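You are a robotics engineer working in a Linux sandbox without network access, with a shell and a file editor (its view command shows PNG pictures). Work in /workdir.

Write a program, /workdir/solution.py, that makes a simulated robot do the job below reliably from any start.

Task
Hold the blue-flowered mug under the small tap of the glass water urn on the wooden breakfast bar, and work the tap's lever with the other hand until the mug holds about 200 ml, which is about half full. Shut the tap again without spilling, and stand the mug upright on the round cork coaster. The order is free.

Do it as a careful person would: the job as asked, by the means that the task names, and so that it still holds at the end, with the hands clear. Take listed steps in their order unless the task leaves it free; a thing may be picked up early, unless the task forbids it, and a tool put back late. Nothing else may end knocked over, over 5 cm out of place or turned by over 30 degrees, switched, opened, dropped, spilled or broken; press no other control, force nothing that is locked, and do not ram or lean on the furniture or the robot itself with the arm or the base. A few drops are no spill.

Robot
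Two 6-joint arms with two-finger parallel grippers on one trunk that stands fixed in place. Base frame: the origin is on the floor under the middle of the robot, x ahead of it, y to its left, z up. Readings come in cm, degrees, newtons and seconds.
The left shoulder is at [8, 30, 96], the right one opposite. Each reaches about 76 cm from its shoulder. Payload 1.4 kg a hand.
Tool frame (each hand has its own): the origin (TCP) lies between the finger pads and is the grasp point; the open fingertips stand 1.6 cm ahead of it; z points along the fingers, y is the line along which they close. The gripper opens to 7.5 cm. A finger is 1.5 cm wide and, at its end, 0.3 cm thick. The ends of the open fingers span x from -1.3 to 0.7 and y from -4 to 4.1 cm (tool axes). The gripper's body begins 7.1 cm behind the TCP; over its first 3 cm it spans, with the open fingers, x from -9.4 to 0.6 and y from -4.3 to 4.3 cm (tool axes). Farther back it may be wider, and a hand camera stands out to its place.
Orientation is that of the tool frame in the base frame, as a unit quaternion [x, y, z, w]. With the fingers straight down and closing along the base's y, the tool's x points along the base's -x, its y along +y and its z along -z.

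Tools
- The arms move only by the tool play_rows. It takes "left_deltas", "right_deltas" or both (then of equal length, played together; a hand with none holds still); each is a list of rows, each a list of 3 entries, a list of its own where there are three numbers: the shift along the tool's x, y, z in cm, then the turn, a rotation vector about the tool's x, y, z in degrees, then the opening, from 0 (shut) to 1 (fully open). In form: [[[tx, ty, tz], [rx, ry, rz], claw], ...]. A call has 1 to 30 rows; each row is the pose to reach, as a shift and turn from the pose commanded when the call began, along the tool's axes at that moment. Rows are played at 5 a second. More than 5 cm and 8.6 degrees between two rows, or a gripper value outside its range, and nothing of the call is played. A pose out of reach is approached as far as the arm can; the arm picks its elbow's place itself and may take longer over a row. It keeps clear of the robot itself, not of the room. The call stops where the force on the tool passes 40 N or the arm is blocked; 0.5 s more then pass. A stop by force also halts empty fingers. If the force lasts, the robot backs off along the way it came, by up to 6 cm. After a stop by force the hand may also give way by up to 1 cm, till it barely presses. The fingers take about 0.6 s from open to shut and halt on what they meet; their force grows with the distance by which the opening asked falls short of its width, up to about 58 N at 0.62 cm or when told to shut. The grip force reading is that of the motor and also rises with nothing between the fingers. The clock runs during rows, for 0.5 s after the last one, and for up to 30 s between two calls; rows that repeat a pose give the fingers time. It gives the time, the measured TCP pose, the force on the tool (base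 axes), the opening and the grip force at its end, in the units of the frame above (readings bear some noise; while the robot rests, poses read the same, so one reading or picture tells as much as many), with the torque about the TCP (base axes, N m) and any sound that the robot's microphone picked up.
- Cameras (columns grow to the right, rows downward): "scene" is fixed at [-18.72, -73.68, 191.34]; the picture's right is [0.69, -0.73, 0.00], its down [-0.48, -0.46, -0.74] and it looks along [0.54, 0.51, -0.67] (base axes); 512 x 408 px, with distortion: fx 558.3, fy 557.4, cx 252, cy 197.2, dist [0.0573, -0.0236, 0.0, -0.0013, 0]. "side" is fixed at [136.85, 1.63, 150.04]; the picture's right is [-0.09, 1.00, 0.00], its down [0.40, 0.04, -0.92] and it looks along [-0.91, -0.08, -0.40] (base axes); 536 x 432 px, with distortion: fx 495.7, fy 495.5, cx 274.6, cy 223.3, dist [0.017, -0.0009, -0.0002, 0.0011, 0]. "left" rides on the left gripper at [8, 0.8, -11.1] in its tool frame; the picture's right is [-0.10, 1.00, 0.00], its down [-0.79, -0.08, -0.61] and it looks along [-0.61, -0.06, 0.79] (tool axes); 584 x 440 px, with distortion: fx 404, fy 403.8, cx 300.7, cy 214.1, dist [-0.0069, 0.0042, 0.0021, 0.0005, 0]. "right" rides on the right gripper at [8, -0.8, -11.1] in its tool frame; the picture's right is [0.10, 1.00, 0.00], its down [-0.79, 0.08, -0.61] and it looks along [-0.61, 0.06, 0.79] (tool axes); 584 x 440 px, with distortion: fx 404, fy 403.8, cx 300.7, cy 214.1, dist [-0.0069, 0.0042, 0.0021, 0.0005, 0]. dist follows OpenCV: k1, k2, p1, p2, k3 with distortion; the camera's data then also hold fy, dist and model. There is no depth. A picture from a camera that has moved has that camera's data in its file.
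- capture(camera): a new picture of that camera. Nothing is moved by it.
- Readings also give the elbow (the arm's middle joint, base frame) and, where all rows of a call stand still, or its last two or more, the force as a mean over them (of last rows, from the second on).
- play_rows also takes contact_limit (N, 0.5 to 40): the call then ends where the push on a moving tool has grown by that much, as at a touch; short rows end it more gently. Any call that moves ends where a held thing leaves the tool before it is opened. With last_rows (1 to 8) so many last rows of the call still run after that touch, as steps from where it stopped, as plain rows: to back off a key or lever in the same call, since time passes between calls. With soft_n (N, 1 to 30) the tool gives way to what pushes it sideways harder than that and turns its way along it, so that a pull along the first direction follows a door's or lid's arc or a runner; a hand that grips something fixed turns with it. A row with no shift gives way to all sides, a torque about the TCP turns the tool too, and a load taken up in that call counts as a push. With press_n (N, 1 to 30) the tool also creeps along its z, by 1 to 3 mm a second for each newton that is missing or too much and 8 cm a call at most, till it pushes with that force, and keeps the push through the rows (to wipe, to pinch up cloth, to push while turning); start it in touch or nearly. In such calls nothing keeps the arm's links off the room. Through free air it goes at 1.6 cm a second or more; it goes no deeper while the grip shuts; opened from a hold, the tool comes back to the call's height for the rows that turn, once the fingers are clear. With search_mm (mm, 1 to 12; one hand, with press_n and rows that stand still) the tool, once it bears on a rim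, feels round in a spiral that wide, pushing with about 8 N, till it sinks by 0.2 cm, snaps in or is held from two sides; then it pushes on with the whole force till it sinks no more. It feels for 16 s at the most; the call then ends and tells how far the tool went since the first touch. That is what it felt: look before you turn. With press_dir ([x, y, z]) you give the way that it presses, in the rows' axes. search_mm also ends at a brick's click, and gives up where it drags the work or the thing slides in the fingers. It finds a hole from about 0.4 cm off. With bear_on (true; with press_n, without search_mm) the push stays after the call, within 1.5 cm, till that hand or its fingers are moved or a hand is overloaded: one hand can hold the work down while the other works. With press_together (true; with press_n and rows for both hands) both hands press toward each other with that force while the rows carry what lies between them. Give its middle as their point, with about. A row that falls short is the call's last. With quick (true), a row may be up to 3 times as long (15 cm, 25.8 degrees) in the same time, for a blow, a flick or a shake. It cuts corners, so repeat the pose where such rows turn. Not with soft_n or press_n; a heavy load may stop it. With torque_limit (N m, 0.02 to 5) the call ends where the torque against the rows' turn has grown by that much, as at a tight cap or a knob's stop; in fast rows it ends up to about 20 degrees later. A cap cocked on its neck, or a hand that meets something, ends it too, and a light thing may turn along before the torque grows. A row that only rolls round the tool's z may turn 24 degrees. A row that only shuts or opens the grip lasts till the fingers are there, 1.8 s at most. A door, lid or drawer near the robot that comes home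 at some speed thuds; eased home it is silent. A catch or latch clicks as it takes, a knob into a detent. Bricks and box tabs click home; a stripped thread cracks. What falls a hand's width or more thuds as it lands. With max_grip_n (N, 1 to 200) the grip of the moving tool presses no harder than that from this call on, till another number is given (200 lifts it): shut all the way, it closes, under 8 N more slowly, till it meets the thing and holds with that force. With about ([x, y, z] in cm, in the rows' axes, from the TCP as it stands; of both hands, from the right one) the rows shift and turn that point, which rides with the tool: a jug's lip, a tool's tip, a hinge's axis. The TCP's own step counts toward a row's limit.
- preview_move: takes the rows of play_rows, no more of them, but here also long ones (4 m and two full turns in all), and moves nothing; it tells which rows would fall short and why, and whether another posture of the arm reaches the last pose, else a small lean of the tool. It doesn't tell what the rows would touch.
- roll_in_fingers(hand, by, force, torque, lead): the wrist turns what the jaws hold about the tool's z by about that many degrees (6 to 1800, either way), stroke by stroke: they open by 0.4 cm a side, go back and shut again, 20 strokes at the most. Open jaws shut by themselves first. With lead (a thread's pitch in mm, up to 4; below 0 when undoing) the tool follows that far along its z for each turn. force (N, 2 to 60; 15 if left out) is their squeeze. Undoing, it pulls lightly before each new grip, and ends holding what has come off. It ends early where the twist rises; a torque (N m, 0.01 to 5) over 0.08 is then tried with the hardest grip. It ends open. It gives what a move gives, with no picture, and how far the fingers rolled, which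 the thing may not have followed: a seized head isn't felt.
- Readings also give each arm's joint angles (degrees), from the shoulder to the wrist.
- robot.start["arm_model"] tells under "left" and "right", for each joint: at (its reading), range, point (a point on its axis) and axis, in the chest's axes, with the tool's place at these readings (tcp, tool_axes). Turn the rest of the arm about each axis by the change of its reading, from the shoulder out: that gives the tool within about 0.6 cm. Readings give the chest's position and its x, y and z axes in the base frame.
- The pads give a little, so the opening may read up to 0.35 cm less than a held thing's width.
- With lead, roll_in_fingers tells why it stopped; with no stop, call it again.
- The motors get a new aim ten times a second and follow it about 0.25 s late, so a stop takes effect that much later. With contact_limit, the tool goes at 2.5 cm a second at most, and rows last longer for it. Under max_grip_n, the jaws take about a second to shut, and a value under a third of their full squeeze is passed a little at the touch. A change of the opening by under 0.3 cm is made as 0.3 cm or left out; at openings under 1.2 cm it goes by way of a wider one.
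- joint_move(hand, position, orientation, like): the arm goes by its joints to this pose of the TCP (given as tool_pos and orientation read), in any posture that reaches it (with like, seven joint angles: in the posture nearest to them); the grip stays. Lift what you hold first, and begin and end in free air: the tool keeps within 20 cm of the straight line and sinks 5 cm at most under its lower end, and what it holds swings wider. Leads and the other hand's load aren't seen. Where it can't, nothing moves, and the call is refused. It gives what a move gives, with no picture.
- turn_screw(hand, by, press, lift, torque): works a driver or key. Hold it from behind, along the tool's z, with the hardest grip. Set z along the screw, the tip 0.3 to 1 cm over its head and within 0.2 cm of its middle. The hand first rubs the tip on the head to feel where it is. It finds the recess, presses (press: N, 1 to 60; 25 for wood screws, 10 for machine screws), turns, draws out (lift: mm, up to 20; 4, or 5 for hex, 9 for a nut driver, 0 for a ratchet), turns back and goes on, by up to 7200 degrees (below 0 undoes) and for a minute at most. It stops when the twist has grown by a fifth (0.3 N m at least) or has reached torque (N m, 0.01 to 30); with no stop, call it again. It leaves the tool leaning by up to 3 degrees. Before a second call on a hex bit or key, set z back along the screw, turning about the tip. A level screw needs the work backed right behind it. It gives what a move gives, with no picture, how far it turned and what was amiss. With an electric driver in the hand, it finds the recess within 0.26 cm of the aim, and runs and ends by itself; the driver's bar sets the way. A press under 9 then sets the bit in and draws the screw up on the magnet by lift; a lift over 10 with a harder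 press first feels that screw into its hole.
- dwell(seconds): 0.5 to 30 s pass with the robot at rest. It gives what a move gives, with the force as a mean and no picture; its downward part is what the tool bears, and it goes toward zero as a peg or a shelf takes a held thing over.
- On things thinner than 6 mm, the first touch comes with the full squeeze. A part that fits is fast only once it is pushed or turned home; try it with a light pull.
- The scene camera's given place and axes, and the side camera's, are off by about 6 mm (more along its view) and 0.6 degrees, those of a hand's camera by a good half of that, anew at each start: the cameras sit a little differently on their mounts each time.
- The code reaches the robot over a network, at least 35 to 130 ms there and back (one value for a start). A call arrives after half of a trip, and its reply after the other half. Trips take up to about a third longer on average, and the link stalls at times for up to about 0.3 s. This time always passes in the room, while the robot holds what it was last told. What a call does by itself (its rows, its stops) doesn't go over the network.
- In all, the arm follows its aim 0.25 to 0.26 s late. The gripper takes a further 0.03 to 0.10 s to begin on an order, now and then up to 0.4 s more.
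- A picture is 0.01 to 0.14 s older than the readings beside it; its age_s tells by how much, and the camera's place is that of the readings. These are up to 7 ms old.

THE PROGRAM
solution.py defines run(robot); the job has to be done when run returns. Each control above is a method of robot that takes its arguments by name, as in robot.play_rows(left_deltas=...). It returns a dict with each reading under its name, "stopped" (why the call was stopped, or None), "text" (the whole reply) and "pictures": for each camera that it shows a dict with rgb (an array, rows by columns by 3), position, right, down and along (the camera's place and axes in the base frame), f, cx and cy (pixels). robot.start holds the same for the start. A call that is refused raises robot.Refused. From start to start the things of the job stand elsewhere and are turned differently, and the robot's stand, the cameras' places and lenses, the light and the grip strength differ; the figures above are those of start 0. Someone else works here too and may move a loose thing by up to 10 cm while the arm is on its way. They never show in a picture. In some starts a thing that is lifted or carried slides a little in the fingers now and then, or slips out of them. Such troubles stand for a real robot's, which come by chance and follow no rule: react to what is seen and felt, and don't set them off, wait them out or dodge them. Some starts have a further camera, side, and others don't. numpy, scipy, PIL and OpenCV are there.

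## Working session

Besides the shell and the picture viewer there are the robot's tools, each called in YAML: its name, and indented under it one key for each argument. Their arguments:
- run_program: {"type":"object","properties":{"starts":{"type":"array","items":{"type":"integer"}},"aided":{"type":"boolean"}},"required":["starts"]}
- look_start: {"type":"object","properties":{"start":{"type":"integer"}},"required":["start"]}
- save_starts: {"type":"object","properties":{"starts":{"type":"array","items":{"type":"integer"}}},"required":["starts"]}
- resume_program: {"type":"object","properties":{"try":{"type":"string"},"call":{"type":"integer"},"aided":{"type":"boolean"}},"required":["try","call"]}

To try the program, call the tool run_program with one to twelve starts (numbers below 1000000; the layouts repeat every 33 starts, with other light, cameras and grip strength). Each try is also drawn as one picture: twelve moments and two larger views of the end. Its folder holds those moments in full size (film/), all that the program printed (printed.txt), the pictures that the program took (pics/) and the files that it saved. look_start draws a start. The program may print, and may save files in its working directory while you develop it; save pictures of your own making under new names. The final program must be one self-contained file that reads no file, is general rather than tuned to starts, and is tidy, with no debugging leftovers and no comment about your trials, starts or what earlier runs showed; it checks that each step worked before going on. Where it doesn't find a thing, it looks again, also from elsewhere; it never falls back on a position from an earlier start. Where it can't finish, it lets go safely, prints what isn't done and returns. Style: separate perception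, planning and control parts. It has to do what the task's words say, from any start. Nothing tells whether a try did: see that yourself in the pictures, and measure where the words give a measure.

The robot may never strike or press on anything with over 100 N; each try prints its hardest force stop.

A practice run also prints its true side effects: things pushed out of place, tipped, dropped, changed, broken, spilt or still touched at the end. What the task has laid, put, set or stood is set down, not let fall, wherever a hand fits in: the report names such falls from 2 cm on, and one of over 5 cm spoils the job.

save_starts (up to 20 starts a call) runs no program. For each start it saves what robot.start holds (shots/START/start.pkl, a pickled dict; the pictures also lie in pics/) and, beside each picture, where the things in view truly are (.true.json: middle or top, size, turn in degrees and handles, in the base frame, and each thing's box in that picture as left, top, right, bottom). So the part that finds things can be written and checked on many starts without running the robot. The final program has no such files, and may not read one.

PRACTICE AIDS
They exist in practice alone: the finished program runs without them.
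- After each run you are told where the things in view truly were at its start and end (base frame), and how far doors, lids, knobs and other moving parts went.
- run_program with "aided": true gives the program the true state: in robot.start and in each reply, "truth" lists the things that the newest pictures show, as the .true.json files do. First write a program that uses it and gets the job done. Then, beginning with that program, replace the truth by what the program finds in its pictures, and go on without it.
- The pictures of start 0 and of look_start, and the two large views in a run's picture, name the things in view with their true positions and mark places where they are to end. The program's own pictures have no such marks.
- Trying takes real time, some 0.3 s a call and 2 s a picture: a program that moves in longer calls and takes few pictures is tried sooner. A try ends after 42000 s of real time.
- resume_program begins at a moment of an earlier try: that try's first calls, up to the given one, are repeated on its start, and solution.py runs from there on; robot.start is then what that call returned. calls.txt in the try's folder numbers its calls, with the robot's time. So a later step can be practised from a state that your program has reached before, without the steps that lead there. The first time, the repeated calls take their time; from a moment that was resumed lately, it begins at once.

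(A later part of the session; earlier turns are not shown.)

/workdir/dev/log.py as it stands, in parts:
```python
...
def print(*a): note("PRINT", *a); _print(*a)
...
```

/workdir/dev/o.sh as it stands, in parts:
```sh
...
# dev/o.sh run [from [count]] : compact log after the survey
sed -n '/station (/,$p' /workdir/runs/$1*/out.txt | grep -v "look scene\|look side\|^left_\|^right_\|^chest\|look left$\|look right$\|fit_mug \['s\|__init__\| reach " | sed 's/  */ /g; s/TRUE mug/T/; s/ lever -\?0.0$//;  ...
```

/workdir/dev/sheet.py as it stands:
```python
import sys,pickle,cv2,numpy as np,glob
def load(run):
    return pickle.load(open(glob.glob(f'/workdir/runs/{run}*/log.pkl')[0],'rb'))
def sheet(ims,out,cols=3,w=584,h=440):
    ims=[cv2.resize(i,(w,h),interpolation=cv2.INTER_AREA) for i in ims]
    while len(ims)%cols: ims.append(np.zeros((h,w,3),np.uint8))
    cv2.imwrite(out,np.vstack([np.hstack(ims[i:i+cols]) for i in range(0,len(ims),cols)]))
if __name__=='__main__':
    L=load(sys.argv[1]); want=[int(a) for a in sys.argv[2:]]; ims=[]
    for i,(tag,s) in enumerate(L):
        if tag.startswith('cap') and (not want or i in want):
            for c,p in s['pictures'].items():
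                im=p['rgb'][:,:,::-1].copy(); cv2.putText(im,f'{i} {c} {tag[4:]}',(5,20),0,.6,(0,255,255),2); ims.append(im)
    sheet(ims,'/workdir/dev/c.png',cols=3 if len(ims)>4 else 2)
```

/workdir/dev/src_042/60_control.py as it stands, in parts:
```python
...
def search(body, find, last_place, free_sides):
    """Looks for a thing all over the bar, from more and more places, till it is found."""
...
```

```bash
cd /workdir; grep -v "look scene\|look side\|^left_\|^right_\|^chest\|look left$\|look right$\|fit_mug \['s\|__init__\| reach " runs/043_start269/out.txt | sed 's/  */ /g; s/TRUE mug/T/; s/ lever -\?0.0$//; s/\[ /[/g; s/Grip(side=//; s/floor [0-9.]* //' | cut -c1-170 | grep -v "^ fit_mug [0-9]\|find_mug [0-9]" | head -190
```

```text
 station (0.8611949804459785, Station(grip='left', pitch=55, flank=0, heading=180.0), yaw=-90.0, pitch=80, angle=35))
#0 [0.0] find_mug_again
 #2 [229.3] look left T [48.92 0.76 95. ] yaw 67.0 tilt 0
 #5 [238.5] look right T [48.92 0.76 95. ] yaw 67.0 tilt 0
 fit_mug ['left'] [0. -0.01 0.58 0.85 0.12] 0.91 88 1.0 48.0
 fit_mug ['right'] [0. -0. 0.11 0.12 -0.01] 0.94 82 1.0 46.0
 handle 69.0 0.48 -0.58
 station (0.8611949804459785, Station(grip='left', pitch=55, flank=0, heading=180.0), yaw=-90.0, pitch=80, angle=35))
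 legs 808 [('l', 55, 0, 180, [49.0, 1.0], 99)]
#8 [243.2] pick_up 'left', pitch=55, flank=0, heading=180.0)
 #10 [248.6] look left T [48.92 0.76 95. ] yaw 67.0 tilt 0
 fit_mug ['left'] [-0. 0. 1.16 -1.12 -0.7 ] 0.54 76 1.0 44.0
 fit_mug ['left'] [-0. 0. -0.01 -0.02 -0.01] 0.56 76 1.0 44.0
 handle 0.0 0.47 0.04
 #12 [248.6] sight [50.09 1.06 94.8 ] yaw 69 tilt 0.0
 #15 [251.9] look left T [48.92 0.76 95. ] yaw 67.0 tilt 0
 fit_mug ['left'] [-0. 0. 0.28 -0.16 -0.01] 0.62 72 1.0 38.0
 #15 [251.9] sight [50.34 1.27 94.79] yaw 69 tilt 0.0
 #19 [257.2] fingers left 0.0 gap 0.78 F [-2.5, 1.7, 0.0] off [-0.07 -0.51 0.24]
 #20 [257.2] look left T [52.17 -0.19 95.1 ] yaw 95.0 tilt 1
 fit_mug ['left'] [0. 0. -0.58 -0.18 0.12] 0.64 66 1.0 31.0
 #23 [260.4] look left T [52.14 0.2 95.9 ] yaw 94.0 tilt 11
 pattern [0.35 11.31 -0.16 0.12 -0. 0.03] 0.97 766
 #23 [260.4] check_hold [53.35 2.31 95.32] yaw 94 tilt 10.6 in hand [1.44 -0.2 -1.35] [0.87 -11.23 0.29]
#23 [260.4] carry_along
 #25 [263.1] look left T [47.1 0.8 96.2] yaw 87.0 tilt 10
 pattern [-0.33 7.01 -0.9 0.06 0.02 -0.03] 0.83 766
PRINT Could not fill the mug this time, as the mug has slipped.
#25 [263.1] set_down
 #28 [268.1] fingers left 4.4 gap 4.39 F [2.4, -0.4, -0.1] off [0.11 0.14 0.98]
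#30 [275.3] find_mug_again
 #32 [280.0] look left T [48.11 1.72 95. ] yaw 99.0 tilt 0
 #35 [288.9] look right T [48.11 1.72 95. ] yaw 99.0 tilt 0
 fit_mug ['left'] [0. -0. 0.77 1.14 0.16] 0.77 85 1.0 48.0
 fit_mug ['right'] [0.01 0.01 0.4 0.29 -0.07] 0.79 88 1.0 48.0
 handle 99.0 0.49 -0.3
 station (0.8611949804459785, Station(grip='left', pitch=55, flank=0, heading=180.0), yaw=-90.0, pitch=80, angle=35))
 legs 47 [('l', 55, 0, 180, [49.0, 1.0], 99)]
#38 [293.0] pick_up 'left', pitch=55, flank=0, heading=180.0)
 #40 [297.7] look left T [48.11 1.72 95. ] yaw 99.0 tilt 0
 fit_mug ['left'] [-0. 0. 0.74 -1.64 -0.59] 0.59 78 1.0 38.0
 fit_mug ['left'] [-0. -0. -0.01 -0. -0.01] 0.59 78 1.0 38.0
 handle -1.0 0.63 0.06
 #42 [297.7] sight [49.02 2.16 94.94] yaw 98 tilt 0.0
 #46 [301.7] look left T [48.11 1.72 95. ] yaw 99.0 tilt 0
 fit_mug ['left'] [-0. 0. -0.31 0.05 -0.12] 0.66 58 1.0 42.0
 #46 [301.7] sight [49.01 1.85 94.81] yaw 98 tilt 0.0
 #51 [307.8] fingers left 0.0 gap 0.71 F [4.3, -0.6, 1.0] off [0.18 -0.13 0.24]
 #52 [307.8] look left T [48.18 1.82 95. ] yaw 98.0 tilt 0
 fit_mug ['left'] [0. -0. 0.09 -0.12 0.02] 0.53 67 1.0 34.0
 #54 [309.8] look left T [47.98 2.62 96.1 ] yaw 98.0 tilt 14
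 pattern [-0.16 11.48 -0.03 0.03 -0.01 -0.15] 0.96 781
 #54 [309.8] check_hold [48.83 3.75 95.48] yaw 98 tilt 11.7 in hand [1.95 0.09 -1.25] [0.64 -11.81 0.44]
#54 [309.8] carry_along
 #56 [312.1] look left T [47.47 1.3 97.1 ] yaw 89.0 tilt 3
 pattern [-0.44 0.73 0.14 -0.01 0. -0.09] 0.97 781
 #56 [312.1] check_hold [48.7 1.62 96.67] yaw 90 tilt 1.1 in hand [2.13 0.02 -1.25] [0.3 -12.54 0.76]
#58 [314.1] inspect
 #59 [314.1] look left T [47.53 1.1 96.6 ] yaw 88.0 tilt 2
 pattern [-0.14 0.66 0.07 0. 0.01 -0.03] 0.98 781
 #59 [314.1] check_hold [48.63 1.3 96.16] yaw 89 tilt 0.5 in hand [2.25 -0.02 -1.28] [0.17 -13.2 0.85]
 #61 [318.6] look right T [47.43 1.1 96.6 ] yaw 88.0 tilt 2
 fit_urn ['right'] [-0.3 0.93 0.15 0.43] 0.67 101
 fit_mug ['right'] [-0.32 -2.6 -0.2 1.06 0.94] 0.96 71 1.0 43.0
 lever 3 0.71 1.1
 water [(6.15, 0.22)] lowest [1.75]
 #61 [318.6] inspect (0, 194.8993826606421) expected 196 dose 628 urn [50.84 1.2 95.06] yaw 179 tilt 0.0
#62 [323.3] stand_on_coaster
 legs 102 [('l', 55, 0, 180, [56.0, 22.0], 134)]
#62 [323.3] carry_along
 #64 [326.4] look left T [47.35 6.05 96.7 ] yaw 103.0 tilt 1
 pattern [0.03 0.96 -0.27 0. -0.04 -0.06] 0.98 781
PRINT Could not stand it on the coaster this time, as the mug has slipped.
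#64 [326.4] set_down
 #67 [331.5] fingers left 4.4 gap 4.4 F [-3.7, -0.9, -1.1] off [-0.32 -0.13 -0.48]
#69 [337.9] find_mug_again
 #71 [342.2] look left T [47.45 6.35 95. ] yaw 103.0 tilt 0
 #74 [350.9] look right T [47.45 6.35 95. ] yaw 103.0 tilt 0
 fit_mug ['left'] [0. -0. 0.23 0.81 0.19] 0.75 83 1.0 48.0
 fit_mug ['right'] [0. 0. 0.15 0.1 0.02] 0.78 88 1.0 48.0
 handle 102.0 0.5 -0.54
#77 [355.2] stand_on_coaster
 legs 113 [('l', 55, 0, 180, [56.0, 22.0], 132)]
#77 [355.2] pick_up 'left', pitch=55, flank=0, heading=180.0)
 #79 [359.7] look left T [47.45 6.35 95. ] yaw 103.0 tilt 0
 fit_mug ['left'] [0.01 -0. 0.92 -1.43 -0.61] 0.53 78 1.0 39.0
 fit_mug ['left'] [0.01 0. 0.2 -0.05 0.01] 0.54 77 1.0 38.0
 handle 0.0 0.66 -0.12
 #81 [359.7] sight [48.31 7.23 94.87] yaw 102 tilt 0.0
 #84 [362.8] look left T [47.45 6.35 95. ] yaw 103.0 tilt 0
 fit_mug ['left'] [-0. 0. -0.21 -0.13 -0.18] 0.59 54 1.0 41.0
 #84 [362.8] sight [48.48 7.05 94.69] yaw 102 tilt 0.0
 #86 [366.0] fingers left 0.0 gap 0.78 F [-0.2, 0.6, 0.3] off [0.01 0.02 -0.08]
 #87 [366.0] look left T [47.48 6.44 95. ] yaw 101.0 tilt 0
 fit_mug ['left'] [0. 0. -0.11 0.08 0.02] 0.52 64 1.0 28.0
 #89 [368.0] look left T [47.62 6.24 95.9 ] yaw 102.0 tilt 11
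 pattern [-0.88 11.52 -0.11 0.04 0.03 0.14] 0.99 717
 #89 [368.0] check_hold [48.26 8.12 95.17] yaw 103 tilt 11.3 in hand [1.21 -0.06 -1.14] [-0.51 -11.21 0.53]
#89 [368.0] carry_along
 #91 [370.7] look left T [47.78 9.54 96.6 ] yaw 101.0 tilt 2
 pattern [-0.04 2.41 -0.14 0.01 -0.01 0.03] 0.99 717
 #91 [370.7] check_hold [48.71 10.73 95.91] yaw 103 tilt 3.1 in hand [1.53 -0.04 -1.37] [-0.42 -13.62 0.62]
 #93 [373.3] look left T [50.32 13.43 97.3 ] yaw 111.0 tilt 2
 pattern [-0.18 2.5 -0.27 0.03 0.01 0.04] 0.96 717
PRINT Could not stand it on the coaster this time, as the mug has slipped.
#93 [373.3] set_down
 #96 [378.5] fingers left 4.4 gap 4.39 F [-1.8, -1.9, -1.1] off [0.05 0.22 -0.03]
#98 [384.8] find_mug_again
 #100 [389.4] look left T [50.48 13.96 95. ] yaw 113.0 tilt 0
 #103 [398.7] look right T [50.48 13.96 95. ] yaw 113.0 tilt 0
 fit_mug ['left'] [-0. -0. 0.62 0.97 0.33] 0.73 86 1.0 48.0
 fit_mug ['right'] [0. 0. 0.08 0.07 0.49] 0.72 88 1.0 48.0
 handle 113.0 0.55 -0.32
#106 [403.0] stand_on_coaster
 legs 91 [('l', 55, 0, 180, [56.0, 22.0], 128)]
#106 [403.0] pick_up 'left', pitch=55, flank=0, heading=180.0)
 #108 [407.2] look left T [50.48 13.96 95. ] yaw 113.0 tilt 0
 fit_mug ['left'] [-0. 0. 0.35 -1.74 -0.38] 0.6 77 1.0 38.0
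 fit_mug ['left'] [0. 0. -0. -0. -0.01] 0.59 77 1.0 38.0
 handle -1.0 0.73 0.0
 #110 [407.2] sight [51.3 14.45 94.88] yaw 112 tilt 0.0
 #113 [410.4] look left T [50.48 13.96 95. ] yaw 113.0 tilt 0
 fit_mug ['left'] [-0. 0. -0.01 -0.19 -0.11] 0.7 54 1.0 42.0
 #113 [410.4] sight [51.48 14.51 94.77] yaw 112 tilt 0.0
 #116 [414.6] fingers left 0.0 gap 0.78 F [-0.1, 0.7, -0.3] off [0.12 0.06 -0.13]
 #117 [414.6] look left T [50.48 14.02 95. ] yaw 110.0 tilt 0
 fit_mug ['left'] [-0. 0. -0.09 0.1 0.04] 0.56 63 1.0 26.0
 #119 [416.9] look left T [50.62 14.13 96.1 ] yaw 111.0 tilt 13
 pattern [-0.43 13.14 -0.12 0.12 0.06 0.08] 0.98 702
 #119 [416.9] check_hold [50.91 16.01 95.53] yaw 113 tilt 12.9 in hand [1.52 0.18 -1.22] [0.14 -12.74 0.15]
#119 [416.9] carry_along
 #121 [419.6] look left T [53.73 18.89 96.5 ] yaw 121.0 tilt 11
 pattern [-0.87 4.37 -0.21 0.09 -0. 0.1 ] 0.95 702
PRINT Could not stand it on the coaster this time, as the mug has slipped.
#121 [419.6] set_down
 #124 [424.5] fingers left 4.4 gap 4.39 F [-0.5, -0.7, -0.4] off [0.17 0.21 0.77]
#126 [430.3] find_mug_again
 #128 [434.6] look left T [53.56 19.9 95.7 ] yaw 122.0 tilt 0
 #131 [443.3] look right T [53.56 19.9 95.7 ] yaw 122.0 tilt 0
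 fit_mug ['left'] [-0. -0. -0.03 0.03 0.18] 0.77 83 1.0 48.0
 fit_mug ['right'] [0. 0. -0.22 -0.31 0.26] 0.71 88 1.0 48.0
 handle 122.0 0.48 -0.24
#134 [447.7] stand_on_coaster
 #136 [452.5] look left T [53.56 19.9 95.7 ] yaw 122.0 tilt 0
 fit_mug ['left'] [-1.02 1.52 -0.11 -0.44 -0.09] 0.82 88 1.0 48.0
 fit_coaster ['left'] [0.74 -0.74 0.02] 0.55 23
 #136 [452.5] coaster_in [56.98 21.18 96.12] mug [53.35 19.93 96.09] TRUE [55.6, 22.3, 95.3]
 legs 84 [('l', 55, 0, 180, [57.0, 21.0], 122)]
#136 [452.5] pick_up 'left', pitch=55, flank=0, heading=180.0)
 #138 [458.4] look left T [53.56 19.9 95.7 ] yaw 122.0 tilt 0
 fit_mug ['left'] [0.01 0. 0.1 -0.98 -0.57] 0.76 76 1.0 40.0
 fit_mug ['left'] [0.01 0. -0.01 -0. -0.01] 0.76 76 1.0 40.0
 handle -1.0 0.69 -0.01
 #140 [458.4] sight [54.13 20.53 95.52] yaw 121 tilt 0.0
 #144 [462.9] look left T [53.56 19.9 95.7 ] yaw 122.0 tilt 0
 fit_mug ['left'] [0.01 0. -0.2 -0.03 -0.08] 0.81 59 1.0 42.0
 #144 [462.9] sight [54.26 20.38 95.44] yaw 121 tilt 0.0
 #147 [467.2] fingers left 0.0 gap 0.78 F [-4.7, -1.8, -0.1] off [0.1 0.25 -0.06]
 #148 [467.2] look left T [53.6 19.87 95.7 ] yaw 120.0 tilt 0
 fit_mug ['left'] [0. 0. 0.12 -0.21 -0.05] 0.65 65 1.0 30.0
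 #150 [469.3] look left T [53.53 20.09 96.4 ] yaw 121.0 tilt 9
 pattern [-0. 8.9 0.22 0.12 -0. 0.07] 0.99 742
 #150 [469.3] check_hold [53.7 21.75 95.68] yaw 121 tilt 9.5 in hand [1.09 0.01 -1.03] [-0.23 -8.84 -0.3 ]
#150 [469.3] carry_along
 #152 [471.8] look left T [56.36 20.8 96.9 ] yaw 122.0 tilt 8
 pattern [-0.52 7.93 0.08 0.05 0.03 0.1 ] 0.97 742
PRINT Could not stand it on the coaster this time, as the mug has slipped.
#152 [471.8] set_down
 #155 [476.7] fingers left 4.4 gap 4.39 F [0.0, 0.0, 1.2] off [0.3 0.27 0.41]
#157 [482.6] find_mug_again
 #159 [486.9] look left T [55.97 22.35 95.7 ] yaw 119.0 tilt 0
 #162 [496.0] look right T [55.97 22.35 95.7 ] yaw 119.0 tilt 0
 fit_mug ['left'] [0. -0. 0.05 -0.01 0.24] 0.83 77 1.0 48.0
 fit_mug ['right'] [0. 0. -0.15 -0.25 0.25] 0.81 88 1.0 48.0
 handle 119.0 0.51 -0.24
#165 [500.8] stand_on_coaster
 #167 [505.4] look left T [55.97 22.35 95.7 ] yaw 119.0 tilt 0
 fit_mug ['left'] [-1.34 0.85 -0.23 -0.23 0.01] 0.92 73 1.0 44.0
 fit_coaster ['left'] [-1.83 1.23 0.04] 0.89 32
 #167 [505.4] coaster_in [55.15 22.41 96.04] mug [55.77 22.45 96. ] TRUE [55.4, 22.5, 95.3]
#167 [505.4] set_down
PRINT The mug stands on the coaster with about 195 ml of water.
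END 509.9 169 65
```

```bash
cd /workdir; python3 - <<'EOF'
import pickle,glob
for r in ['043_start269']+[p.split('/')[-1] for p in sorted(glob.glob('runs/042*'))]:
    L=pickle.load(open(f'runs/{r}/log.pkl','rb'))
    g={s:[x[s+'_grasp_force'] for _,x in L if s+'_grasp_force' in x] for s in ('left','right')}
    print(r,{s:max(v) for s,v in g.items()})
EOF
cd dev; python3 sheet.py 043_start269 5 15 20 23 25 32 35 61 74 103 131 162
```

```text
043_start269 {'left': 51.8, 'right': 0.2}
042_start264 {'left': 58.8, 'right': 58.6}
042_start269 {'left': 51.9, 'right': 51.6}
042_start270 {'left': 58.6, 'right': 58.5}
042_start272 {'left': 52.7, 'right': 52.7}
042_start276 {'left': 54.7, 'right': 54.4}
042_start278 {'left': 56.6, 'right': 57.3}
042_start280 {'left': 54.5, 'right': 54.6}
042_start282 {'left': 60.6, 'right': 60.9}
042_start284 {'left': 50.9, 'right': 50.6}
042_start286 {'left': 50.9, 'right': 50.3}
042_start291 {'left': 59.6, 'right': 59.5}
042_start293 {'left': 51.7, 'right': 51.6}
```

View /workdir/dev/c.png

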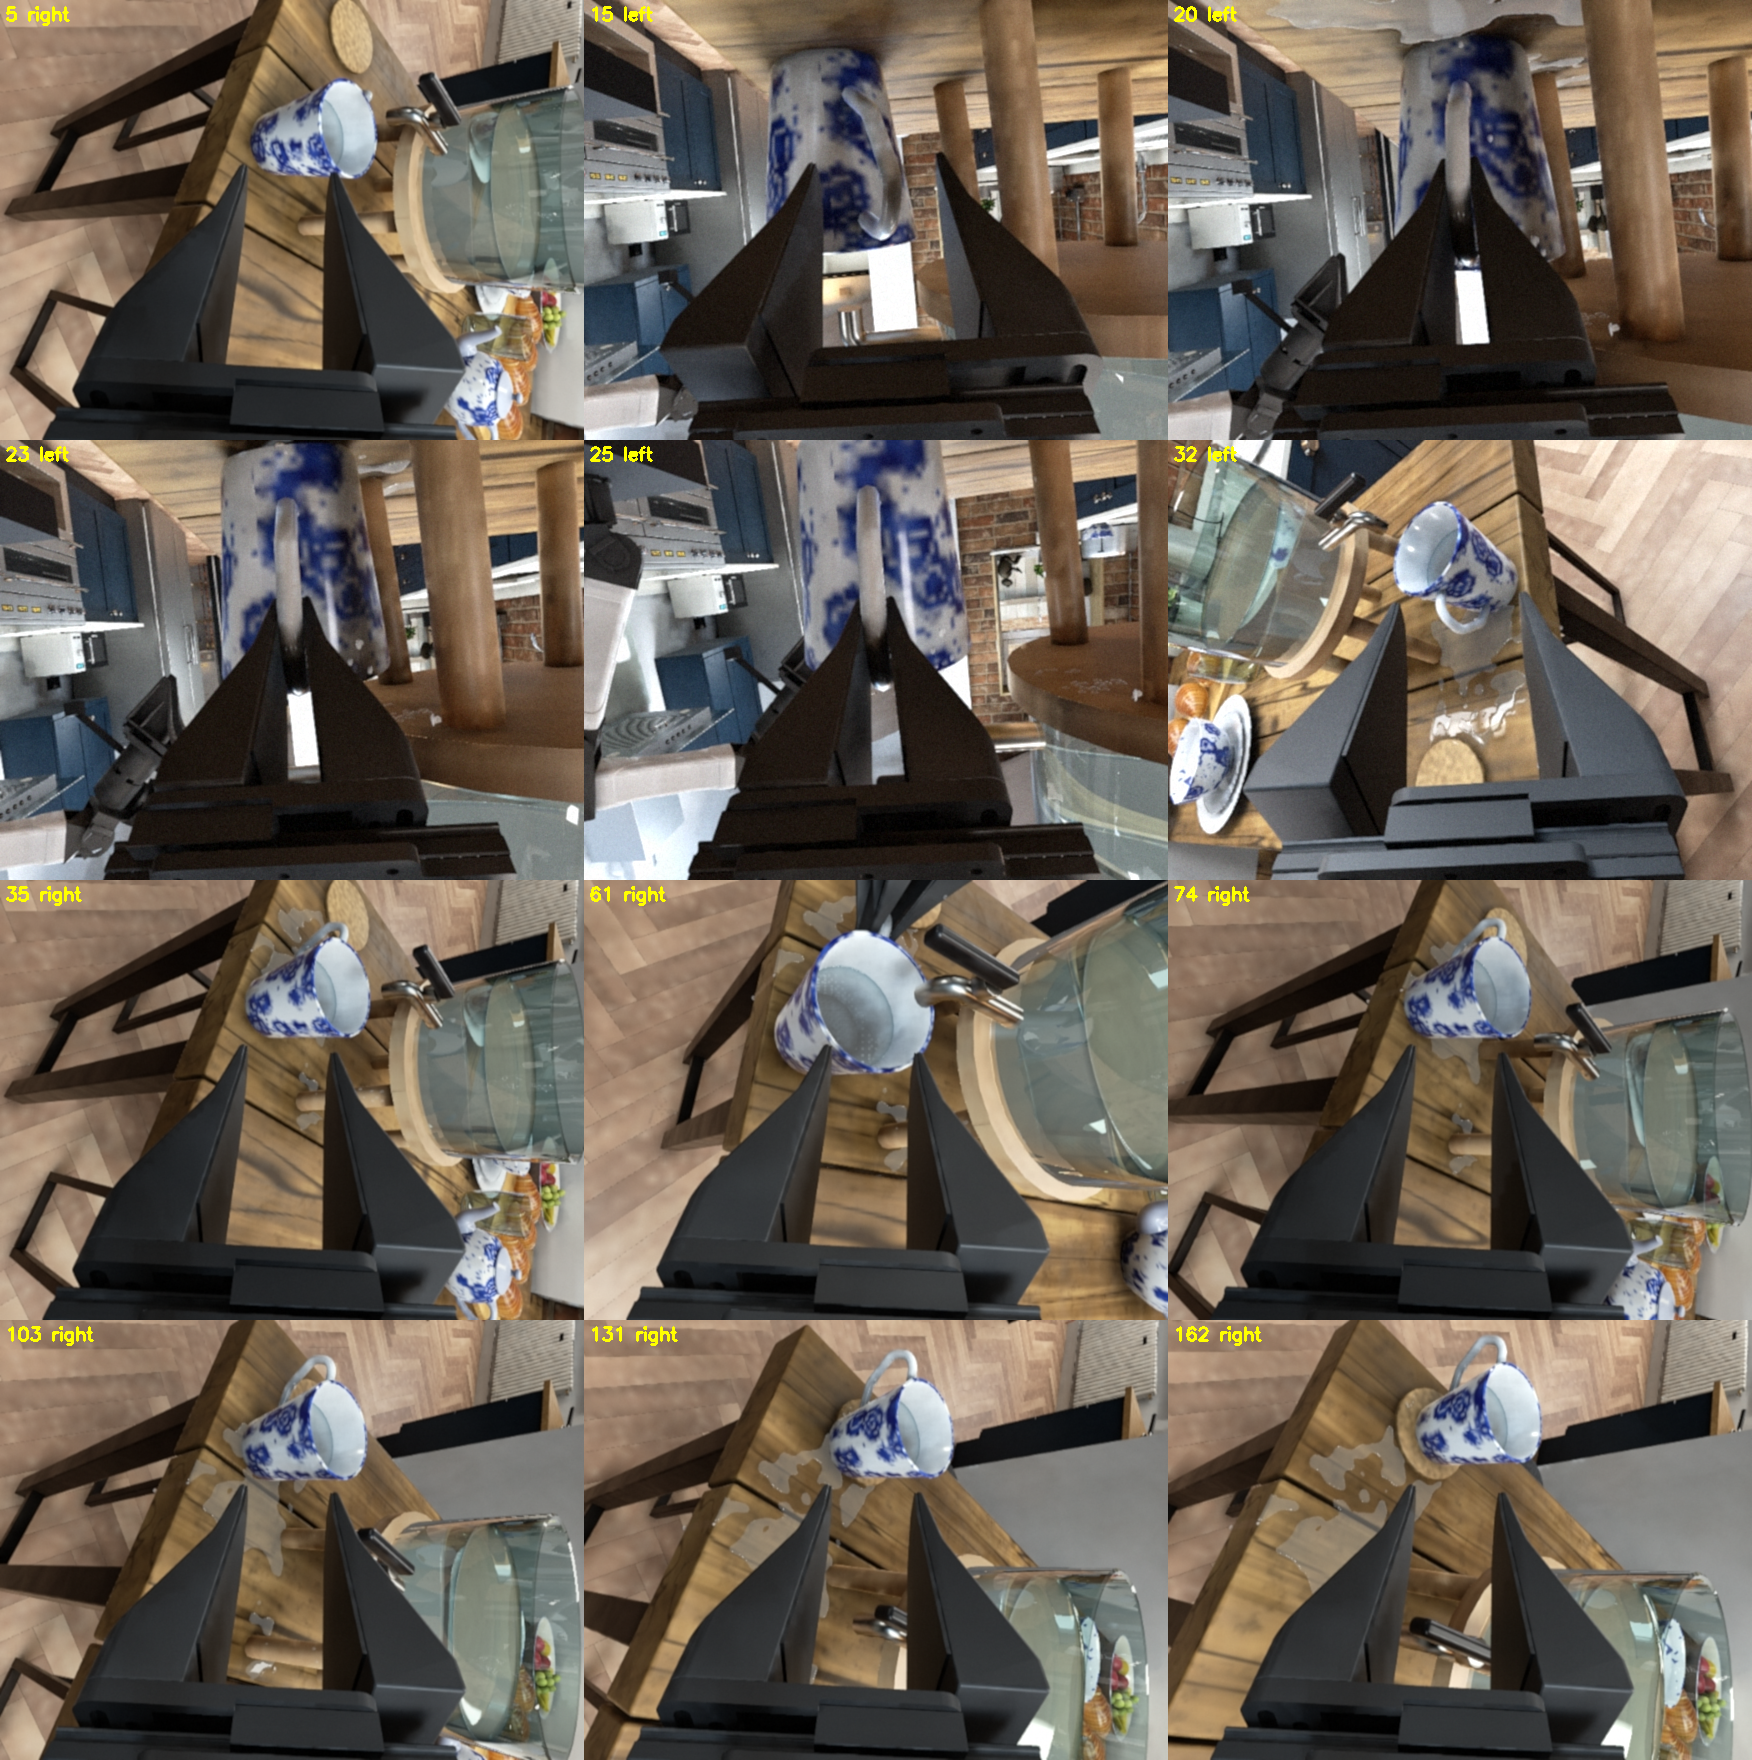

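```bash
cd /workdir; for r in runs/042* runs/036*; do echo -n "${r#runs/}: "; grep -o "pick_up Grip(side='[a-z]*', pitch=[0-9]*, flank=-\?[01]\|check_hold.*\| pour [0-9]*\|has slipped" $r/out.txt | sed "s/pick_up Grip(side='\(.\)[a-z]*', pitch=\([0-9]*\), flank=\(.*\)/|\1\2f\3/; s/check_hold.*\] \[ *\([-0-9.]*\) *\([-0-9]*\)[.0-9]* *\([-0-9.]*\) *\]/\2/; s/ pour .*/P/; s/has slipped/X/" | tr '\n' ' '; echo; done
```

```text
042_start264: |r50f1 |r50f-1 -1 -2 -3 |l65f0 -0 -0 -0 P -0 -0 P -0 -0 -0 -0 -0 -0 -0 -0 -0 
042_start269: |r50f-1 2 2 2 |l55f0 -5 -5 -6 -6 P -5 -10 P -11 X |l74f-1 X |r74f-1 X |r74f1 -6 X |l55f0 X |l65f0 |l55f0 0 0 0 -0 0 0 0 0 0 
042_start270: |r55f0 |r55f0 0 X |l65f0 -0 -2 -2 P -2 -2 P -2 -3 -4 -7 -7 -8 -10 -11 -11 
042_start272: |r50f1 |r50f-1 -0 -0 |r50f1 0 0 0 |r65f0 -0 -0 -0 -0 P 0 -0 P -0 -3 -4 -4 -4 |l65f0 -0 -0 -0 -0 -0 -0 
042_start276: |r50f-1 -2 -2 -2 |r50f-1 -0 0 0 0 |l65f0 -0 -0 -0 P -0 -5 P -6 -11 |l65f0 -0 -0 -0 |l65f0 |l65f0 -2 -3 -4 -6 -6 -6 -6 -6 -6 -7 
042_start278: |r55f0 X |r55f0 X |r55f0 -0 X |r55f0 -0 -0 |l55f0 X |l55f0 -0 -0 -4 -4 P -4 -4 P -5 -4 -5 -5 -5 -5 -5 -5 
042_start280: |r50f-1 -1 -1 -1 |r50f-1 |r50f-1 1 1 1 |l55f0 -0 -0 -0 -0 -0 P -0 -0 P -0 0 -0 -0 -0 -0 -0 
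042_start282: |r50f1 -0 -1 -1 -1 |l55f0 -0 -0 -0 |r65f0 |r65f0 -0 -0 0 0 P 0 1 P 1 1 P 1 1 0 0 0 |l55f0 -5 -12 X |l55f0 -0 -3 -4 -4 -4 
042_start284: |r55f0 |r55f0 -0 -0 -0 |l65f0 -0 -0 -0 -0 P -1 -8 P -9 -13 X |l55f0 0 -0 0 0 0 
042_start286: |l65f0 -0 -0 -0 -0 -0 P -0 -6 P -12 X |l62f-1 0 1 |l65f0 -11 X |l65f0 -8 -12 X |l65f0 |l65f0 |l65f0 |l55f0 0 0 |l65f0 -0 -0 -0 -1 -0 -0 -0 -0 
042_start291: |r50f-1 2 1 1 |r65f0 -0 -0 -0 0 P -0 -0 P -0 -0 P -0 -0 -0 -1 -1 |l55f0 -1 -1 -2 -2 -2 -2 
042_start293: |r50f1 0 1 |r55f0 0 -3 -3 |l65f0 -0 -0 -0 -0 P -0 -0 P -0 -4 -5 -5 -5 -5 -5 -6 
036_start198: |r50f-1 |r62f-1 0 0 0 0 |l65f0 -0 0 0 P -0 -0 P -1 -5 -8 -8 -9 -8 -8 -8 -8 
036_start200: |r55f0 -0 -0 |l65f0 -0 -0 -0 -0 P -0 -0 P -1 -9 -9 -9 -9 -9 -10 
036_start210: |r50f-1 -2 -1 -1 |r50f-1 1 0 1 1 |l65f0 0 0 0 P 0 0 P -1 -7 -8 -8 -8 -8 -8 
036_start213: |r50f1 5 5 5 |r55f0 -0 0 |l65f0 0 0 0 P 0 0 P 0 0 0 -0 -1 -0 -1 
036_start214: |r50f-1 -3 -11 -10 |r50f-1 2 2 1 |l55f0 0 0 -5 -5 -5 P -5 -6 P -7 X |l55f0 -5 -5 -5 -6 -10 -10 -10 -10 
036_start216: |r50f1 -1 -1 -1 -1 |l55f0 0 X |l55f0 0 X |r65f0 -0 -0 -0 -0 P -0 -0 P -0 -0 P -0 -0 -0 -0 -1 -0 |l55f0 -4 -4 -4 -5 -4 -5 
036_start218: |r55f0 -0 -0 -0 |l65f0 0 0 0 -0 P -0 -4 P -6 -8 -8 -8 -8 -8 
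036_start220: |l65f0 -0 -1 -1 -1 -1 P -2 -11 |l50f-1 2 3 |l65f0 1 -0 -0 -1 P -2 -12 -12 -12 -12 -12 -12 
036_start222: |r55f0 -0 -0 |l65f0 -0 -0 -0 0 P 0 -0 P -0 -9 -10 -10 -10 -10 -9 -9 
036_start223: |r50f-1 |r62f-1 -1 -6 -9 |r50f-1 1 0 0 |l55f0 -0 -0 -0 -0 -0 P -0 -0 P -0 -0 -0 -0 -0 -0 -0 
036_start224: |r50f1 X |r50f-1 0 X |r50f-1 -0 X |l65f0 0 -0 -0 P -0 -4 P -4 -9 |l55f0 -6 -5 -5 -5 -5 -5 
036_start230: |r55f0 0 0 |l65f0 -0 -0 0 0 P 0 0 P 0 -3 -4 -4 -4 -4 -4 -4 
```

```bash
cd /workdir; cat > dev/t88.py <<'EOF'
import glob,re,numpy as np
num=lambda s:[float(x) for x in re.findall(r'-?\d+\.?\d*',s)]
for f in sorted(glob.glob('/workdir/runs/03[3-6]*/out.txt')+glob.glob('/workdir/runs/04[23]*/out.txt')):
    full=False; G=[]; g=None; pours=0
    for l in open(f):
        if 'pick_up' in l:
            m=re.search(r"side='(.).*pitch=(\d+), flank=(-?\d)",l); g=dict(k=m.group(1)+m.group(2),fl=int(m.group(3)),s=[],gap=None,seat=None,full=pours>=2 or '043' in f); G.append(g)
        if ' pour ' in l: pours+=1; g['s'].append('P')
        if g and g['gap'] is None and ' 0.0 gap' in l: g['gap']=num(l.split('gap')[1])[0]
        elif g and g['gap'] and g['seat'] is None and 'fit_mug' in l: g['seat']=num(l.split(']')[1])[2:]
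        if g and 'pattern' in l: g['s'].append(round(num(l)[1]))
    for g in G:
        if g['fl']==0 and g['s'] and (g['full'] or 'P' in g['s']): print(f.split('/')[-2],g['k'],'F' if g['full'] else ' ',g['gap'],g['seat'],*g['s'])
EOF
python3 dev/t88.py
```

```text
033_start153 r65   0.76 [-0.02, 0.0, 0.01] 1 0 0 0 P 0 6 P 1 5 1 0 0 0
033_start153 l55 F 0.78 [-0.11, 0.01, 0.01] 13 2
033_start153 l55 F 0.7 [-0.12, -0.11, 0.08] 9 0 1 0
033_start161 l65   0.75 [-0.02, 0.13, -0.06] 0 4 0 P 0 2 P 2 4 1 0 0 0
033_start161 l65 F 0.78 [-0.1, -0.09, -0.01] 10 1 0
033_start162 l65   0.76 [-0.13, 0.02, 0.01] 1 7 0 0 P 0 3
033_start162 l65   0.69 [0.18, -0.24, 0.04] 0 2 -2 P 0 0
033_start162 l65 F 0.71 [-0.0, -0.01, -0.01] 0 0 0 6 11
033_start162 l55 F 0.78 [-0.37, -0.33, 0.04] 14 1
033_start162 l55 F 0.76 [-0.09, 0.0, -0.03] 4 0 1
033_start173 r65   0.76 [-0.15, 0.05, -0.05] 0 0 0 P 0 0 P 0 0 0 4 0
033_start173 l65 F 0.71 [0.19, 0.21, -0.1] 0 0 0 0 0
033_start175 r65   0.75 [-0.13, -0.16, -0.08] 0 2 0 0 P 0 0 P 0 0 P 0 1 0 1
033_start175 l55 F 0.8 [-0.25, -0.02, -0.04] 8 0 0 0 0 0 0
033_start184 r65   0.76 [-0.12, -0.01, -0.06] 0 0 0 P 0 0 P 0 0 0 0 0 0
033_start184 l55 F 0.7 [-0.0, 0.12, 0.04] 0 0 0 0 0
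033_start186 r65   0.77 [-0.07, 0.04, 0.01] 0 1 1 1 P 0 0 P 0 1
033_start186 r55 F 0.78 [-0.04, 0.05, 0.03] 10 1 3 1
033_start186 l55 F 0.71 [-0.05, -0.02, 0.02] 0 0 0 0 0
033_start192 r65   0.76 [-0.11, 0.04, -0.05] 0 0 0 P 0 1 P 2 10 1 0 2
033_start192 l55 F 0.76 [-0.13, 0.15, 0.06] 11 0 3 1
033_start192 l55 F 0.79 [-0.03, -0.18, 0.01] 9 0 0 1 0
036_start198 l65   0.74 [0.02, -0.07, -0.05] 0 0 0 P 0 0 P 1 4 3 0 0 -1 1 0 0
036_start200 l65   0.76 [-0.13, 0.01, 0.05] 0 0 0 0 P 0 0 P 1 8 1 0 0 0 0
036_start210 l65   0.76 [0.01, 0.05, -0.02] 0 0 0 P 0 0 P 1 6 1 0 0 0 0
036_start213 l65   0.77 [-0.07, 0.11, 0.05] 0 0 0 P 0 0 P 0 0 0 1 0 0 1
036_start214 l55   0.74 [0.04, 0.11, 0.06] 0 0 6 0 0 P 0 1 P 1 9
036_start214 l55 F 0.78 [0.03, -0.07, -0.0] 6 0 0 0 5 0 0 0
036_start216 r65   0.73 [-0.06, -0.06, 0.02] 0 0 0 0 P 0 0 P 0 0 P 0 0 0 0 1 -1
036_start216 l55 F 0.76 [-0.07, 0.01, 0.0] 4 0 0 0 0 0
036_start218 l65   0.77 [-0.18, -0.11, -0.02] 0 0 0 0 P 0 4 P 3 1 1 0 0 0
036_start220 l65   0.74 [0.06, 0.26, 0.06] 0 0 0 0 1 P 1 9
036_start220 l65   0.78 [-0.01, 0.09, -0.02] -1 2 0 0 P 1 11 0 0 0 0 0
036_start222 l65   0.75 [-0.04, 0.11, 0.05] 0 0 0 0 P 0 0 P 0 9 1 0 0 0 0 0
036_start223 l55   0.74 [-0.08, -0.03, 0.05] 0 0 0 0 0 P 0 0 P 0 0 0 0 0 0 0
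036_start224 l65   0.77 [-0.11, -0.25, -0.04] 0 1 0 P 0 4 P 0 5
036_start224 l55 F 0.77 [0.0, 0.12, 0.03] 7 0 0 0 0 0
036_start230 l65   0.76 [-0.06, -0.03, 0.03] 0 0 0 0 P 0 0 P 0 4 1 0 1 0 0 0
042_start264 l65   0.73 [0.07, -0.34, -0.0] 0 0 0 P 0 0 P 0 0 0 0 0 0 0 0 0
042_start269 l55   0.77 [-0.12, -0.03, 0.01] 6 0 0 0 P 0 4 P 1 9
042_start269 l55 F 0.78 [-0.11, -0.22, 0.1] 16
042_start269 l55 F 0.71 [0.08, -0.07, 0.03] 0 0 0 0 0 0 0 0 0
042_start270 l65   0.76 [0.0, 0.02, 0.01] 1 2 0 P 0 0 P 0 1 1 4 0 0 3 0 0
042_start272 r65   0.78 [-0.14, -0.14, -0.03] 0 0 0 0 P 0 0 P 1 3 1 0 0
042_start272 l65 F 0.74 [-0.05, -0.02, 0.05] 0 0 0 0 0 0
042_start276 l65   0.78 [-0.04, -0.01, 0.02] 1 0 0 P 0 5 P 1 5
042_start276 l65 F 0.74 [0.17, -0.15, 0.1] 1 0 0
042_start276 l65 F 0.78 [-0.03, 0.22, 0.01] 3 1 1 2 0 0 0 0 0 1
042_start278 l55   0.73 [-0.13, 0.09, 0.01] 0 0 4 0 P 0 0 P 0 0 1 0 0 0 0 0
042_start280 l55   0.74 [-0.01, 0.15, 0.04] 0 0 0 0 0 P 0 0 P 0 -1 0 0 0 0 0
042_start282 r65   0.71 [0.01, -0.05, 0.07] 0 -1 -1 0 P 0 0 P 0 0 P 0 0 1 0 0
042_start282 l55 F 0.78 [-0.26, -0.03, 0.01] 5 7 2
042_start282 l55 F 0.75 [-0.01, 0.2, 0.08] 1 3 1 0 0
042_start284 l65   0.76 [0.02, 0.34, 0.02] 1 0 0 0 P 1 7 P 1 3 2
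042_start284 l55 F 0.74 [0.01, -0.15, -0.0] 0 0 -1 0 0
042_start286 l65   0.76 [0.04, 0.16, 0.09] 0 0 0 0 0 P 0 6 P 6 2
042_start286 l65 F 0.77 [-0.0, -0.05, -0.0] 12 3
042_start286 l65 F 0.76 [-0.07, -0.0, -0.03] 9 4 4
042_start286 l55 F 0.7 [-0.0, 0.06, 0.06] 0 0
042_start286 l65 F 0.76 [-0.03, -0.22, -0.03] 0 0 0 0 -1 0 0 0
042_start291 r65   0.74 [-0.22, -0.09, -0.02] 0 0 0 0 P 0 0 P 0 0 P 0 0 0 1 0
042_start291 l55 F 0.78 [-0.12, 0.02, -0.05] 1 1 0 0 0 1
042_start293 l65   0.78 [-0.04, 0.01, 0.02] 0 0 0 0 P 0 0 P 0 4 1 0 0 0 0 0
043_start269 l55 F 0.78 [-0.58, -0.18, 0.12] 11 7
043_start269 l55 F 0.71 [0.09, -0.12, 0.02] 11 1 1 1
043_start269 l55 F 0.78 [-0.11, 0.08, 0.02] 12 2 2
043_start269 l55 F 0.78 [-0.09, 0.1, 0.04] 13 4
043_start269 l55 F 0.78 [0.12, -0.21, -0.05] 9 8
```

```bash
cd /workdir; grep -n "6\.3\|6\.8\|handle" dev/e[0-9]*.py | cut -c1-220 | head -40; ls runs | sed 's/_start.*//' | uniq -c | tr '\n' ' '; cat dev/sheet.py
```

```text
dev/e5a.py:8:def handle(m, yaw, pitch): return frame(m + 6.3 * level(yaw) + 6.8 * UP, hand_axes(yaw + 180, pitch))
dev/e5a.py:30:    H = handle(m, yaw, 55); note('slack', rig.arms['left'].slack(rig.arms['left'].joints(H)))
dev/e5a.py:33:    h.straight('left', [H], cm=0.6); h.settle('left', H); show(h, 'left', 'at handle'); h.look('left'); mugT(h, 'at handle')
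dev/e6.py:5:        H = handle(m, yaw, 55); note('slack', rig.arms['left'].slack(rig.arms['left'].joints(H)))
dev/e6.py:7:        h.straight('left', [H], cm=0.6); h.settle('left', H); show(h, 'left', 'at handle'); h.look('left'); mugT(h, 'at handle')
      1 003       3 004      12 005      12 006       1 007       1 008       1 009       1 010       1 011       1 012       1 013       4 014       1 015       1 016       1 017       1 018       1 019       1 020       1 021       1 022       1 023       1 024       4 025       6 026       1 027       1 028       9 029       1 030      10 031      10 032       8 033       1 034       1 035      12 036      12 037       1 038       1 039       1 040       1 041      12 042       1 043 import sys,pickle,cv2,numpy as np,glob
def load(run):
    return pickle.load(open(glob.glob(f'/workdir/runs/{run}*/log.pkl')[0],'rb'))
def sheet(ims,out,cols=3,w=584,h=440):
    ims=[cv2.resize(i,(w,h),interpolation=cv2.INTER_AREA) for i in ims]
    while len(ims)%cols: ims.append(np.zeros((h,w,3),np.uint8))
    cv2.imwrite(out,np.vstack([np.hstack(ims[i:i+cols]) for i in range(0,len(ims),cols)]))
if __name__=='__main__':
    L=load(sys.argv[1]); want=[int(a) for a in sys.argv[2:]]; ims=[]
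    for i,(tag,s) in enumerate(L):
        if tag.startswith('cap') and (not want or i in want):
            for c,p in s['pictures'].items():
                im=p['rgb'][:,:,::-1].copy(); cv2.putText(im,f'{i} {c} {tag[4:]}',(5,20),0,.6,(0,255,255),2); ims.append(im)
    sheet(ims,'/workdir/dev/c.png',cols=3 if len(ims)>4 else 2)
```

```bash
cd /workdir; grep -n "look\|pick_up\|check_hold" runs/042_start264/out.txt | sed -n 14,75p | cut -c1-130; sed -n 1,124p src/25_rig.py | grep -n -i "finger" 
```

```text
15:  #22 [26.9] look right
16:  #23 [26.9] look scene
17:  #24 [26.9] look side
43:#25 [38.8] pick_up Grip(side='right', pitch=50, flank=1, heading=330.0)
44:  #28 [46.3] look right TRUE mug [ 59.77 -26.91  95.  ] yaw 24.0 tilt 0 lever 0.0
49:  #31 [56.0] look left TRUE mug [ 59.77 -26.91  95.  ] yaw 24.0 tilt 0 lever 0.0
50:  #34 [67.2] look right TRUE mug [ 59.77 -26.91  95.  ] yaw 24.0 tilt 0 lever 0.0
51:  #36 [71.8] look scene TRUE mug [ 59.77 -26.91  95.  ] yaw 24.0 tilt 0 lever 0.0
52:  #37 [71.8] look side TRUE mug [ 59.77 -26.91  95.  ] yaw 24.0 tilt 0 lever 0.0
62:#37 [71.8] pick_up Grip(side='right', pitch=50, flank=-1, heading=300.0)
63:  #39 [76.2] look right TRUE mug [ 59.77 -26.91  95.  ] yaw 24.0 tilt 0 lever 0.0
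65:  #40 [76.2] look scene TRUE mug [ 59.77 -26.91  95.  ] yaw 24.0 tilt 0 lever 0.0
66:  #41 [76.2] look side TRUE mug [ 59.77 -26.91  95.  ] yaw 24.0 tilt 0 lever 0.0
73:  #43 [78.5] look right TRUE mug [ 59.77 -26.91  95.  ] yaw 24.0 tilt 0 lever 0.0
78:  #47 [83.5] look right TRUE mug [ 59.76 -26.88  95.  ] yaw 23.0 tilt 0 lever 0.0
81:  #49 [85.6] look right TRUE mug [ 60.47 -27.12  96.3 ] yaw 15.0 tilt 5 lever 0.0
83:  #49 [85.6] check_hold [ 61.81 -26.61  96.62] yaw 16 tilt 3.8 floor 95.51 in hand [ 0.53 -0.93 -0.31] [-4.3  -1.75 -7.65]
85:  #51 [89.9] look right TRUE mug [ 56.12 -23.74  96.8 ] yaw 67.0 tilt 2 lever 0.0
87:  #51 [89.9] check_hold [ 57.48 -23.03  97.21] yaw 67 tilt 1.5 floor 95.51 in hand [ 0.78 -1.11 -0.29] [-5.34 -2.99 -8.74]
88:  #53 [94.0] look right TRUE mug [ 49.08 -17.24  96.8 ] yaw 113.0 tilt 1 lever 0.0
90:  #53 [94.0] check_hold [ 50.56 -16.41  97.55] yaw 113 tilt 0.6 floor 95.51 in hand [ 0.85 -1.07 -0.27] [-5.28 -3.45 -8.64]
94:  #63 [107.3] look right TRUE mug [ 49.81 -17.23  95.  ] yaw 114.0 tilt 0 lever 0.0
96:  #64 [107.3] look scene TRUE mug [ 49.81 -17.23  95.  ] yaw 114.0 tilt 0 lever 0.0
97:  #65 [107.3] look side TRUE mug [ 49.81 -17.23  95.  ] yaw 114.0 tilt 0 lever 0.0
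104:#65 [107.3] pick_up Grip(side='left', pitch=65, flank=0, heading=180.0)
105:  #68 [116.4] look left TRUE mug [ 49.81 -17.23  95.  ] yaw 114.0 tilt 0 lever 0.0
107:  #69 [116.4] look scene TRUE mug [ 49.81 -17.23  95.  ] yaw 114.0 tilt 0 lever 0.0
108:  #70 [116.4] look side TRUE mug [ 49.81 -17.23  95.  ] yaw 114.0 tilt 0 lever 0.0
115:  #72 [118.5] look left TRUE mug [ 49.81 -17.23  95.  ] yaw 114.0 tilt 0 lever 0.0
120:  #76 [122.6] look left TRUE mug [ 49.81 -17.23  95.  ] yaw 114.0 tilt 0 lever 0.0
123:  #78 [124.7] look left TRUE mug [ 49.81 -17.13  96.2 ] yaw 114.0 tilt 0 lever 0.0
125:  #78 [124.7] check_hold [ 49.75 -15.4   96.18] yaw 113 tilt 1.4 floor 95.20 in hand [ 0.14 -0.12 -0.23] [ 0.25 -0.43 -0.33]
127:  #80 [128.1] look left TRUE mug [ 57.72 -13.97  96.8 ] yaw 111.0 tilt 1 lever 0.0
129:  #80 [128.1] check_hold [ 57.8  -12.33  96.71] yaw 111 tilt 0.8 floor 95.20 in hand [ 0.19 -0.24 -0.29] [-0.01 -0.83  0.27]
132:  #84 [131.2] look left TRUE mug [ 57.38 -14.28  96.9 ] yaw 110.0 tilt 1 lever 0.0
134:  #84 [131.2] check_hold [ 57.37 -12.72  96.94] yaw 110 tilt 0.2 floor 95.20 in hand [ 0.17 -0.21 -0.26] [ 0.08 -0.64  0.11]
135:  #86 [135.6] look right TRUE mug [ 57.38 -14.28  96.9 ] yaw 110.0 tilt 1 lever 0.0
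143:  #88 [141.9] look right TRUE mug [ 57.38 -14.28  97.  ] yaw 110.0 tilt 1 lever 0.0
148:  #93 [147.1] look left TRUE mug [ 57.38 -14.28  97.1 ] yaw 110.0 tilt 1 lever 0.1
150:  #93 [147.1] check_hold [ 57.39 -12.75  97.14] yaw 109 tilt 0.3 floor 95.20 in hand [ 0.19 -0.18 -0.27] [ 0.1  -0.67 -0.03]
156:  #100 [161.9] look left TRUE mug [ 57.48 -14.38  97.5 ] yaw 110.0 tilt 2 lever -0.0
158:  #100 [161.9] check_hold [ 57.49 -12.86  97.53] yaw 110 tilt 1.1 floor 95.20 in hand [ 0.15 -0.19 -0.22] [ 0.13 -0.25  0.1 ]
160:  #104 [169.4] look right TRUE mug [ 57.58 -14.38  96.8 ] yaw 110.0 tilt 1 lever -0.0
164:  #108 [172.8] look right TRUE mug [ 56.65 -13.59  96.8 ] yaw 109.0 tilt 1 lever -0.0
172:  #110 [178.5] look right TRUE mug [ 56.65 -13.49  96.8 ] yaw 109.0 tilt 1 lever -0.0
177:  #114 [182.7] look left TRUE mug [ 56.65 -13.49  96.9 ] yaw 109.0 tilt 1 lever 0.1
179:  #114 [182.7] check_hold [ 56.66 -11.83  96.87] yaw 110 tilt 0.3 floor 95.20 in hand [ 0.19 -0.21 -0.27] [ 0.08 -0.58  0.23]
185:  #121 [197.7] look left TRUE mug [ 56.65 -13.49  97.1 ] yaw 109.0 tilt 1 lever -0.0
187:  #121 [197.7] check_hold [ 56.64 -11.82  97.05] yaw 109 tilt 0.2 floor 95.20 in hand [ 0.18 -0.16 -0.25] [ 0.22 -0.53  0.03]
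188:  #123 [203.3] look right TRUE mug [ 56.65 -13.49  97.1 ] yaw 109.0 tilt 1 lever -0.0
197:  #126 [211.8] look left TRUE mug [53.25 -9.79 96.7 ] yaw 109.0 tilt 1 lever -0.0
199:  #126 [211.8] check_hold [53.25 -8.07 96.57] yaw 110 tilt 0.3 floor 95.20 in hand [ 0.2  -0.2  -0.27] [ 0.16 -0.69  0.31]
200:  #128 [214.5] look left TRUE mug [55.85 -4.59 97.2 ] yaw 109.0 tilt 2 lever -0.0
202:  #128 [214.5] check_hold [55.89 -2.9  97.  ] yaw 109 tilt 0.5 floor 95.20 in hand [ 0.19 -0.22 -0.26] [ 0.01 -0.67  0.35]
203:  #130 [217.2] look left TRUE mug [59.05 -0.39 97.1 ] yaw 109.0 tilt 1 lever -0.0
205:  #130 [217.2] check_hold [59.09  1.27 96.91] yaw 109 tilt 0.3 floor 95.20 in hand [ 0.15 -0.16 -0.23] [ 0.14 -0.34 -0.01]
206:  #132 [219.9] look left TRUE mug [62.77  3.05 97.3 ] yaw 119.0 tilt 1 lever -0.0
208:  #132 [219.9] check_hold [62.59  4.66 97.19] yaw 119 tilt 0.2 floor 95.20 in hand [ 0.18 -0.15 -0.26] [ 0.18 -0.6  -0.04]
209:  #134 [222.6] look left TRUE mug [66.79  6.47 98.1 ] yaw 130.0 tilt 2 lever -0.0
211:  #134 [222.6] check_hold [66.41  7.96 97.85] yaw 130 tilt 0.5 floor 95.20 in hand [ 0.16 -0.08 -0.27] [ 0.35 -0.54 -0.5 ]
212:  #136 [225.2] look left TRUE mug [70.63  9.91 97.9 ] yaw 140.0 tilt 2 lever -0.0
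214:  #136 [225.2] check_hold [70.09 11.33 97.69] yaw 139 tilt 0.2 floor 95.20 in hand [ 0.16 -0.05 -0.27] [ 0.35 -0.51 -0.73]
7:FINGER_BACK = np.array([(0.65, 0.0, 1.52), (0.65, 0.18, 1.52), (0.8, 0.36, 0.0), (0.8, 0.72, -1.7), (0.8, 1.56, -3.6)])
8:FINGER_EDGE = np.array([(-0.6, 0.0, 1.52), (-1.3, 0.0, 0.8), (-2.57, 0.0, -1.0), (-4.1, 0.0, -3.5)])
11:def finger_outline(gap):
12:    """The fingers' outline as the hand's own camera sees it, in the tool frame."""
13:    parts = [Edges.line(a, b, (0, 1, 0.5), 8) for a, b in zip(FINGER_BACK[1:], FINGER_BACK[2:])]
14:    parts += [Edges.line(a, b, (0, -1, 0), 8, seen=gap > 6) for a, b in zip(FINGER_EDGE, FINGER_EDGE[1:])]
15:    parts.append(Edges.line(FINGER_BACK[0], FINGER_BACK[1], (0, 0, 1), 3))
16:    finger = Edges.join(parts).moved(frame((0, gap / 2, 0)))
17:    return Edges.join([finger, finger.moved(np.diag([1.0, -1.0, 1.0, 1.0]))])
82:    def see_fingers(self, side, views):
83:        """How far a hand's camera is shifted on its mount, from where it sees the fingers."""
85:            edges = finger_outline(7.5 if view.gap > 6 else 0.0)
99:        shifts = {side: self.see_fingers(side, views) for side in SIDES}
```

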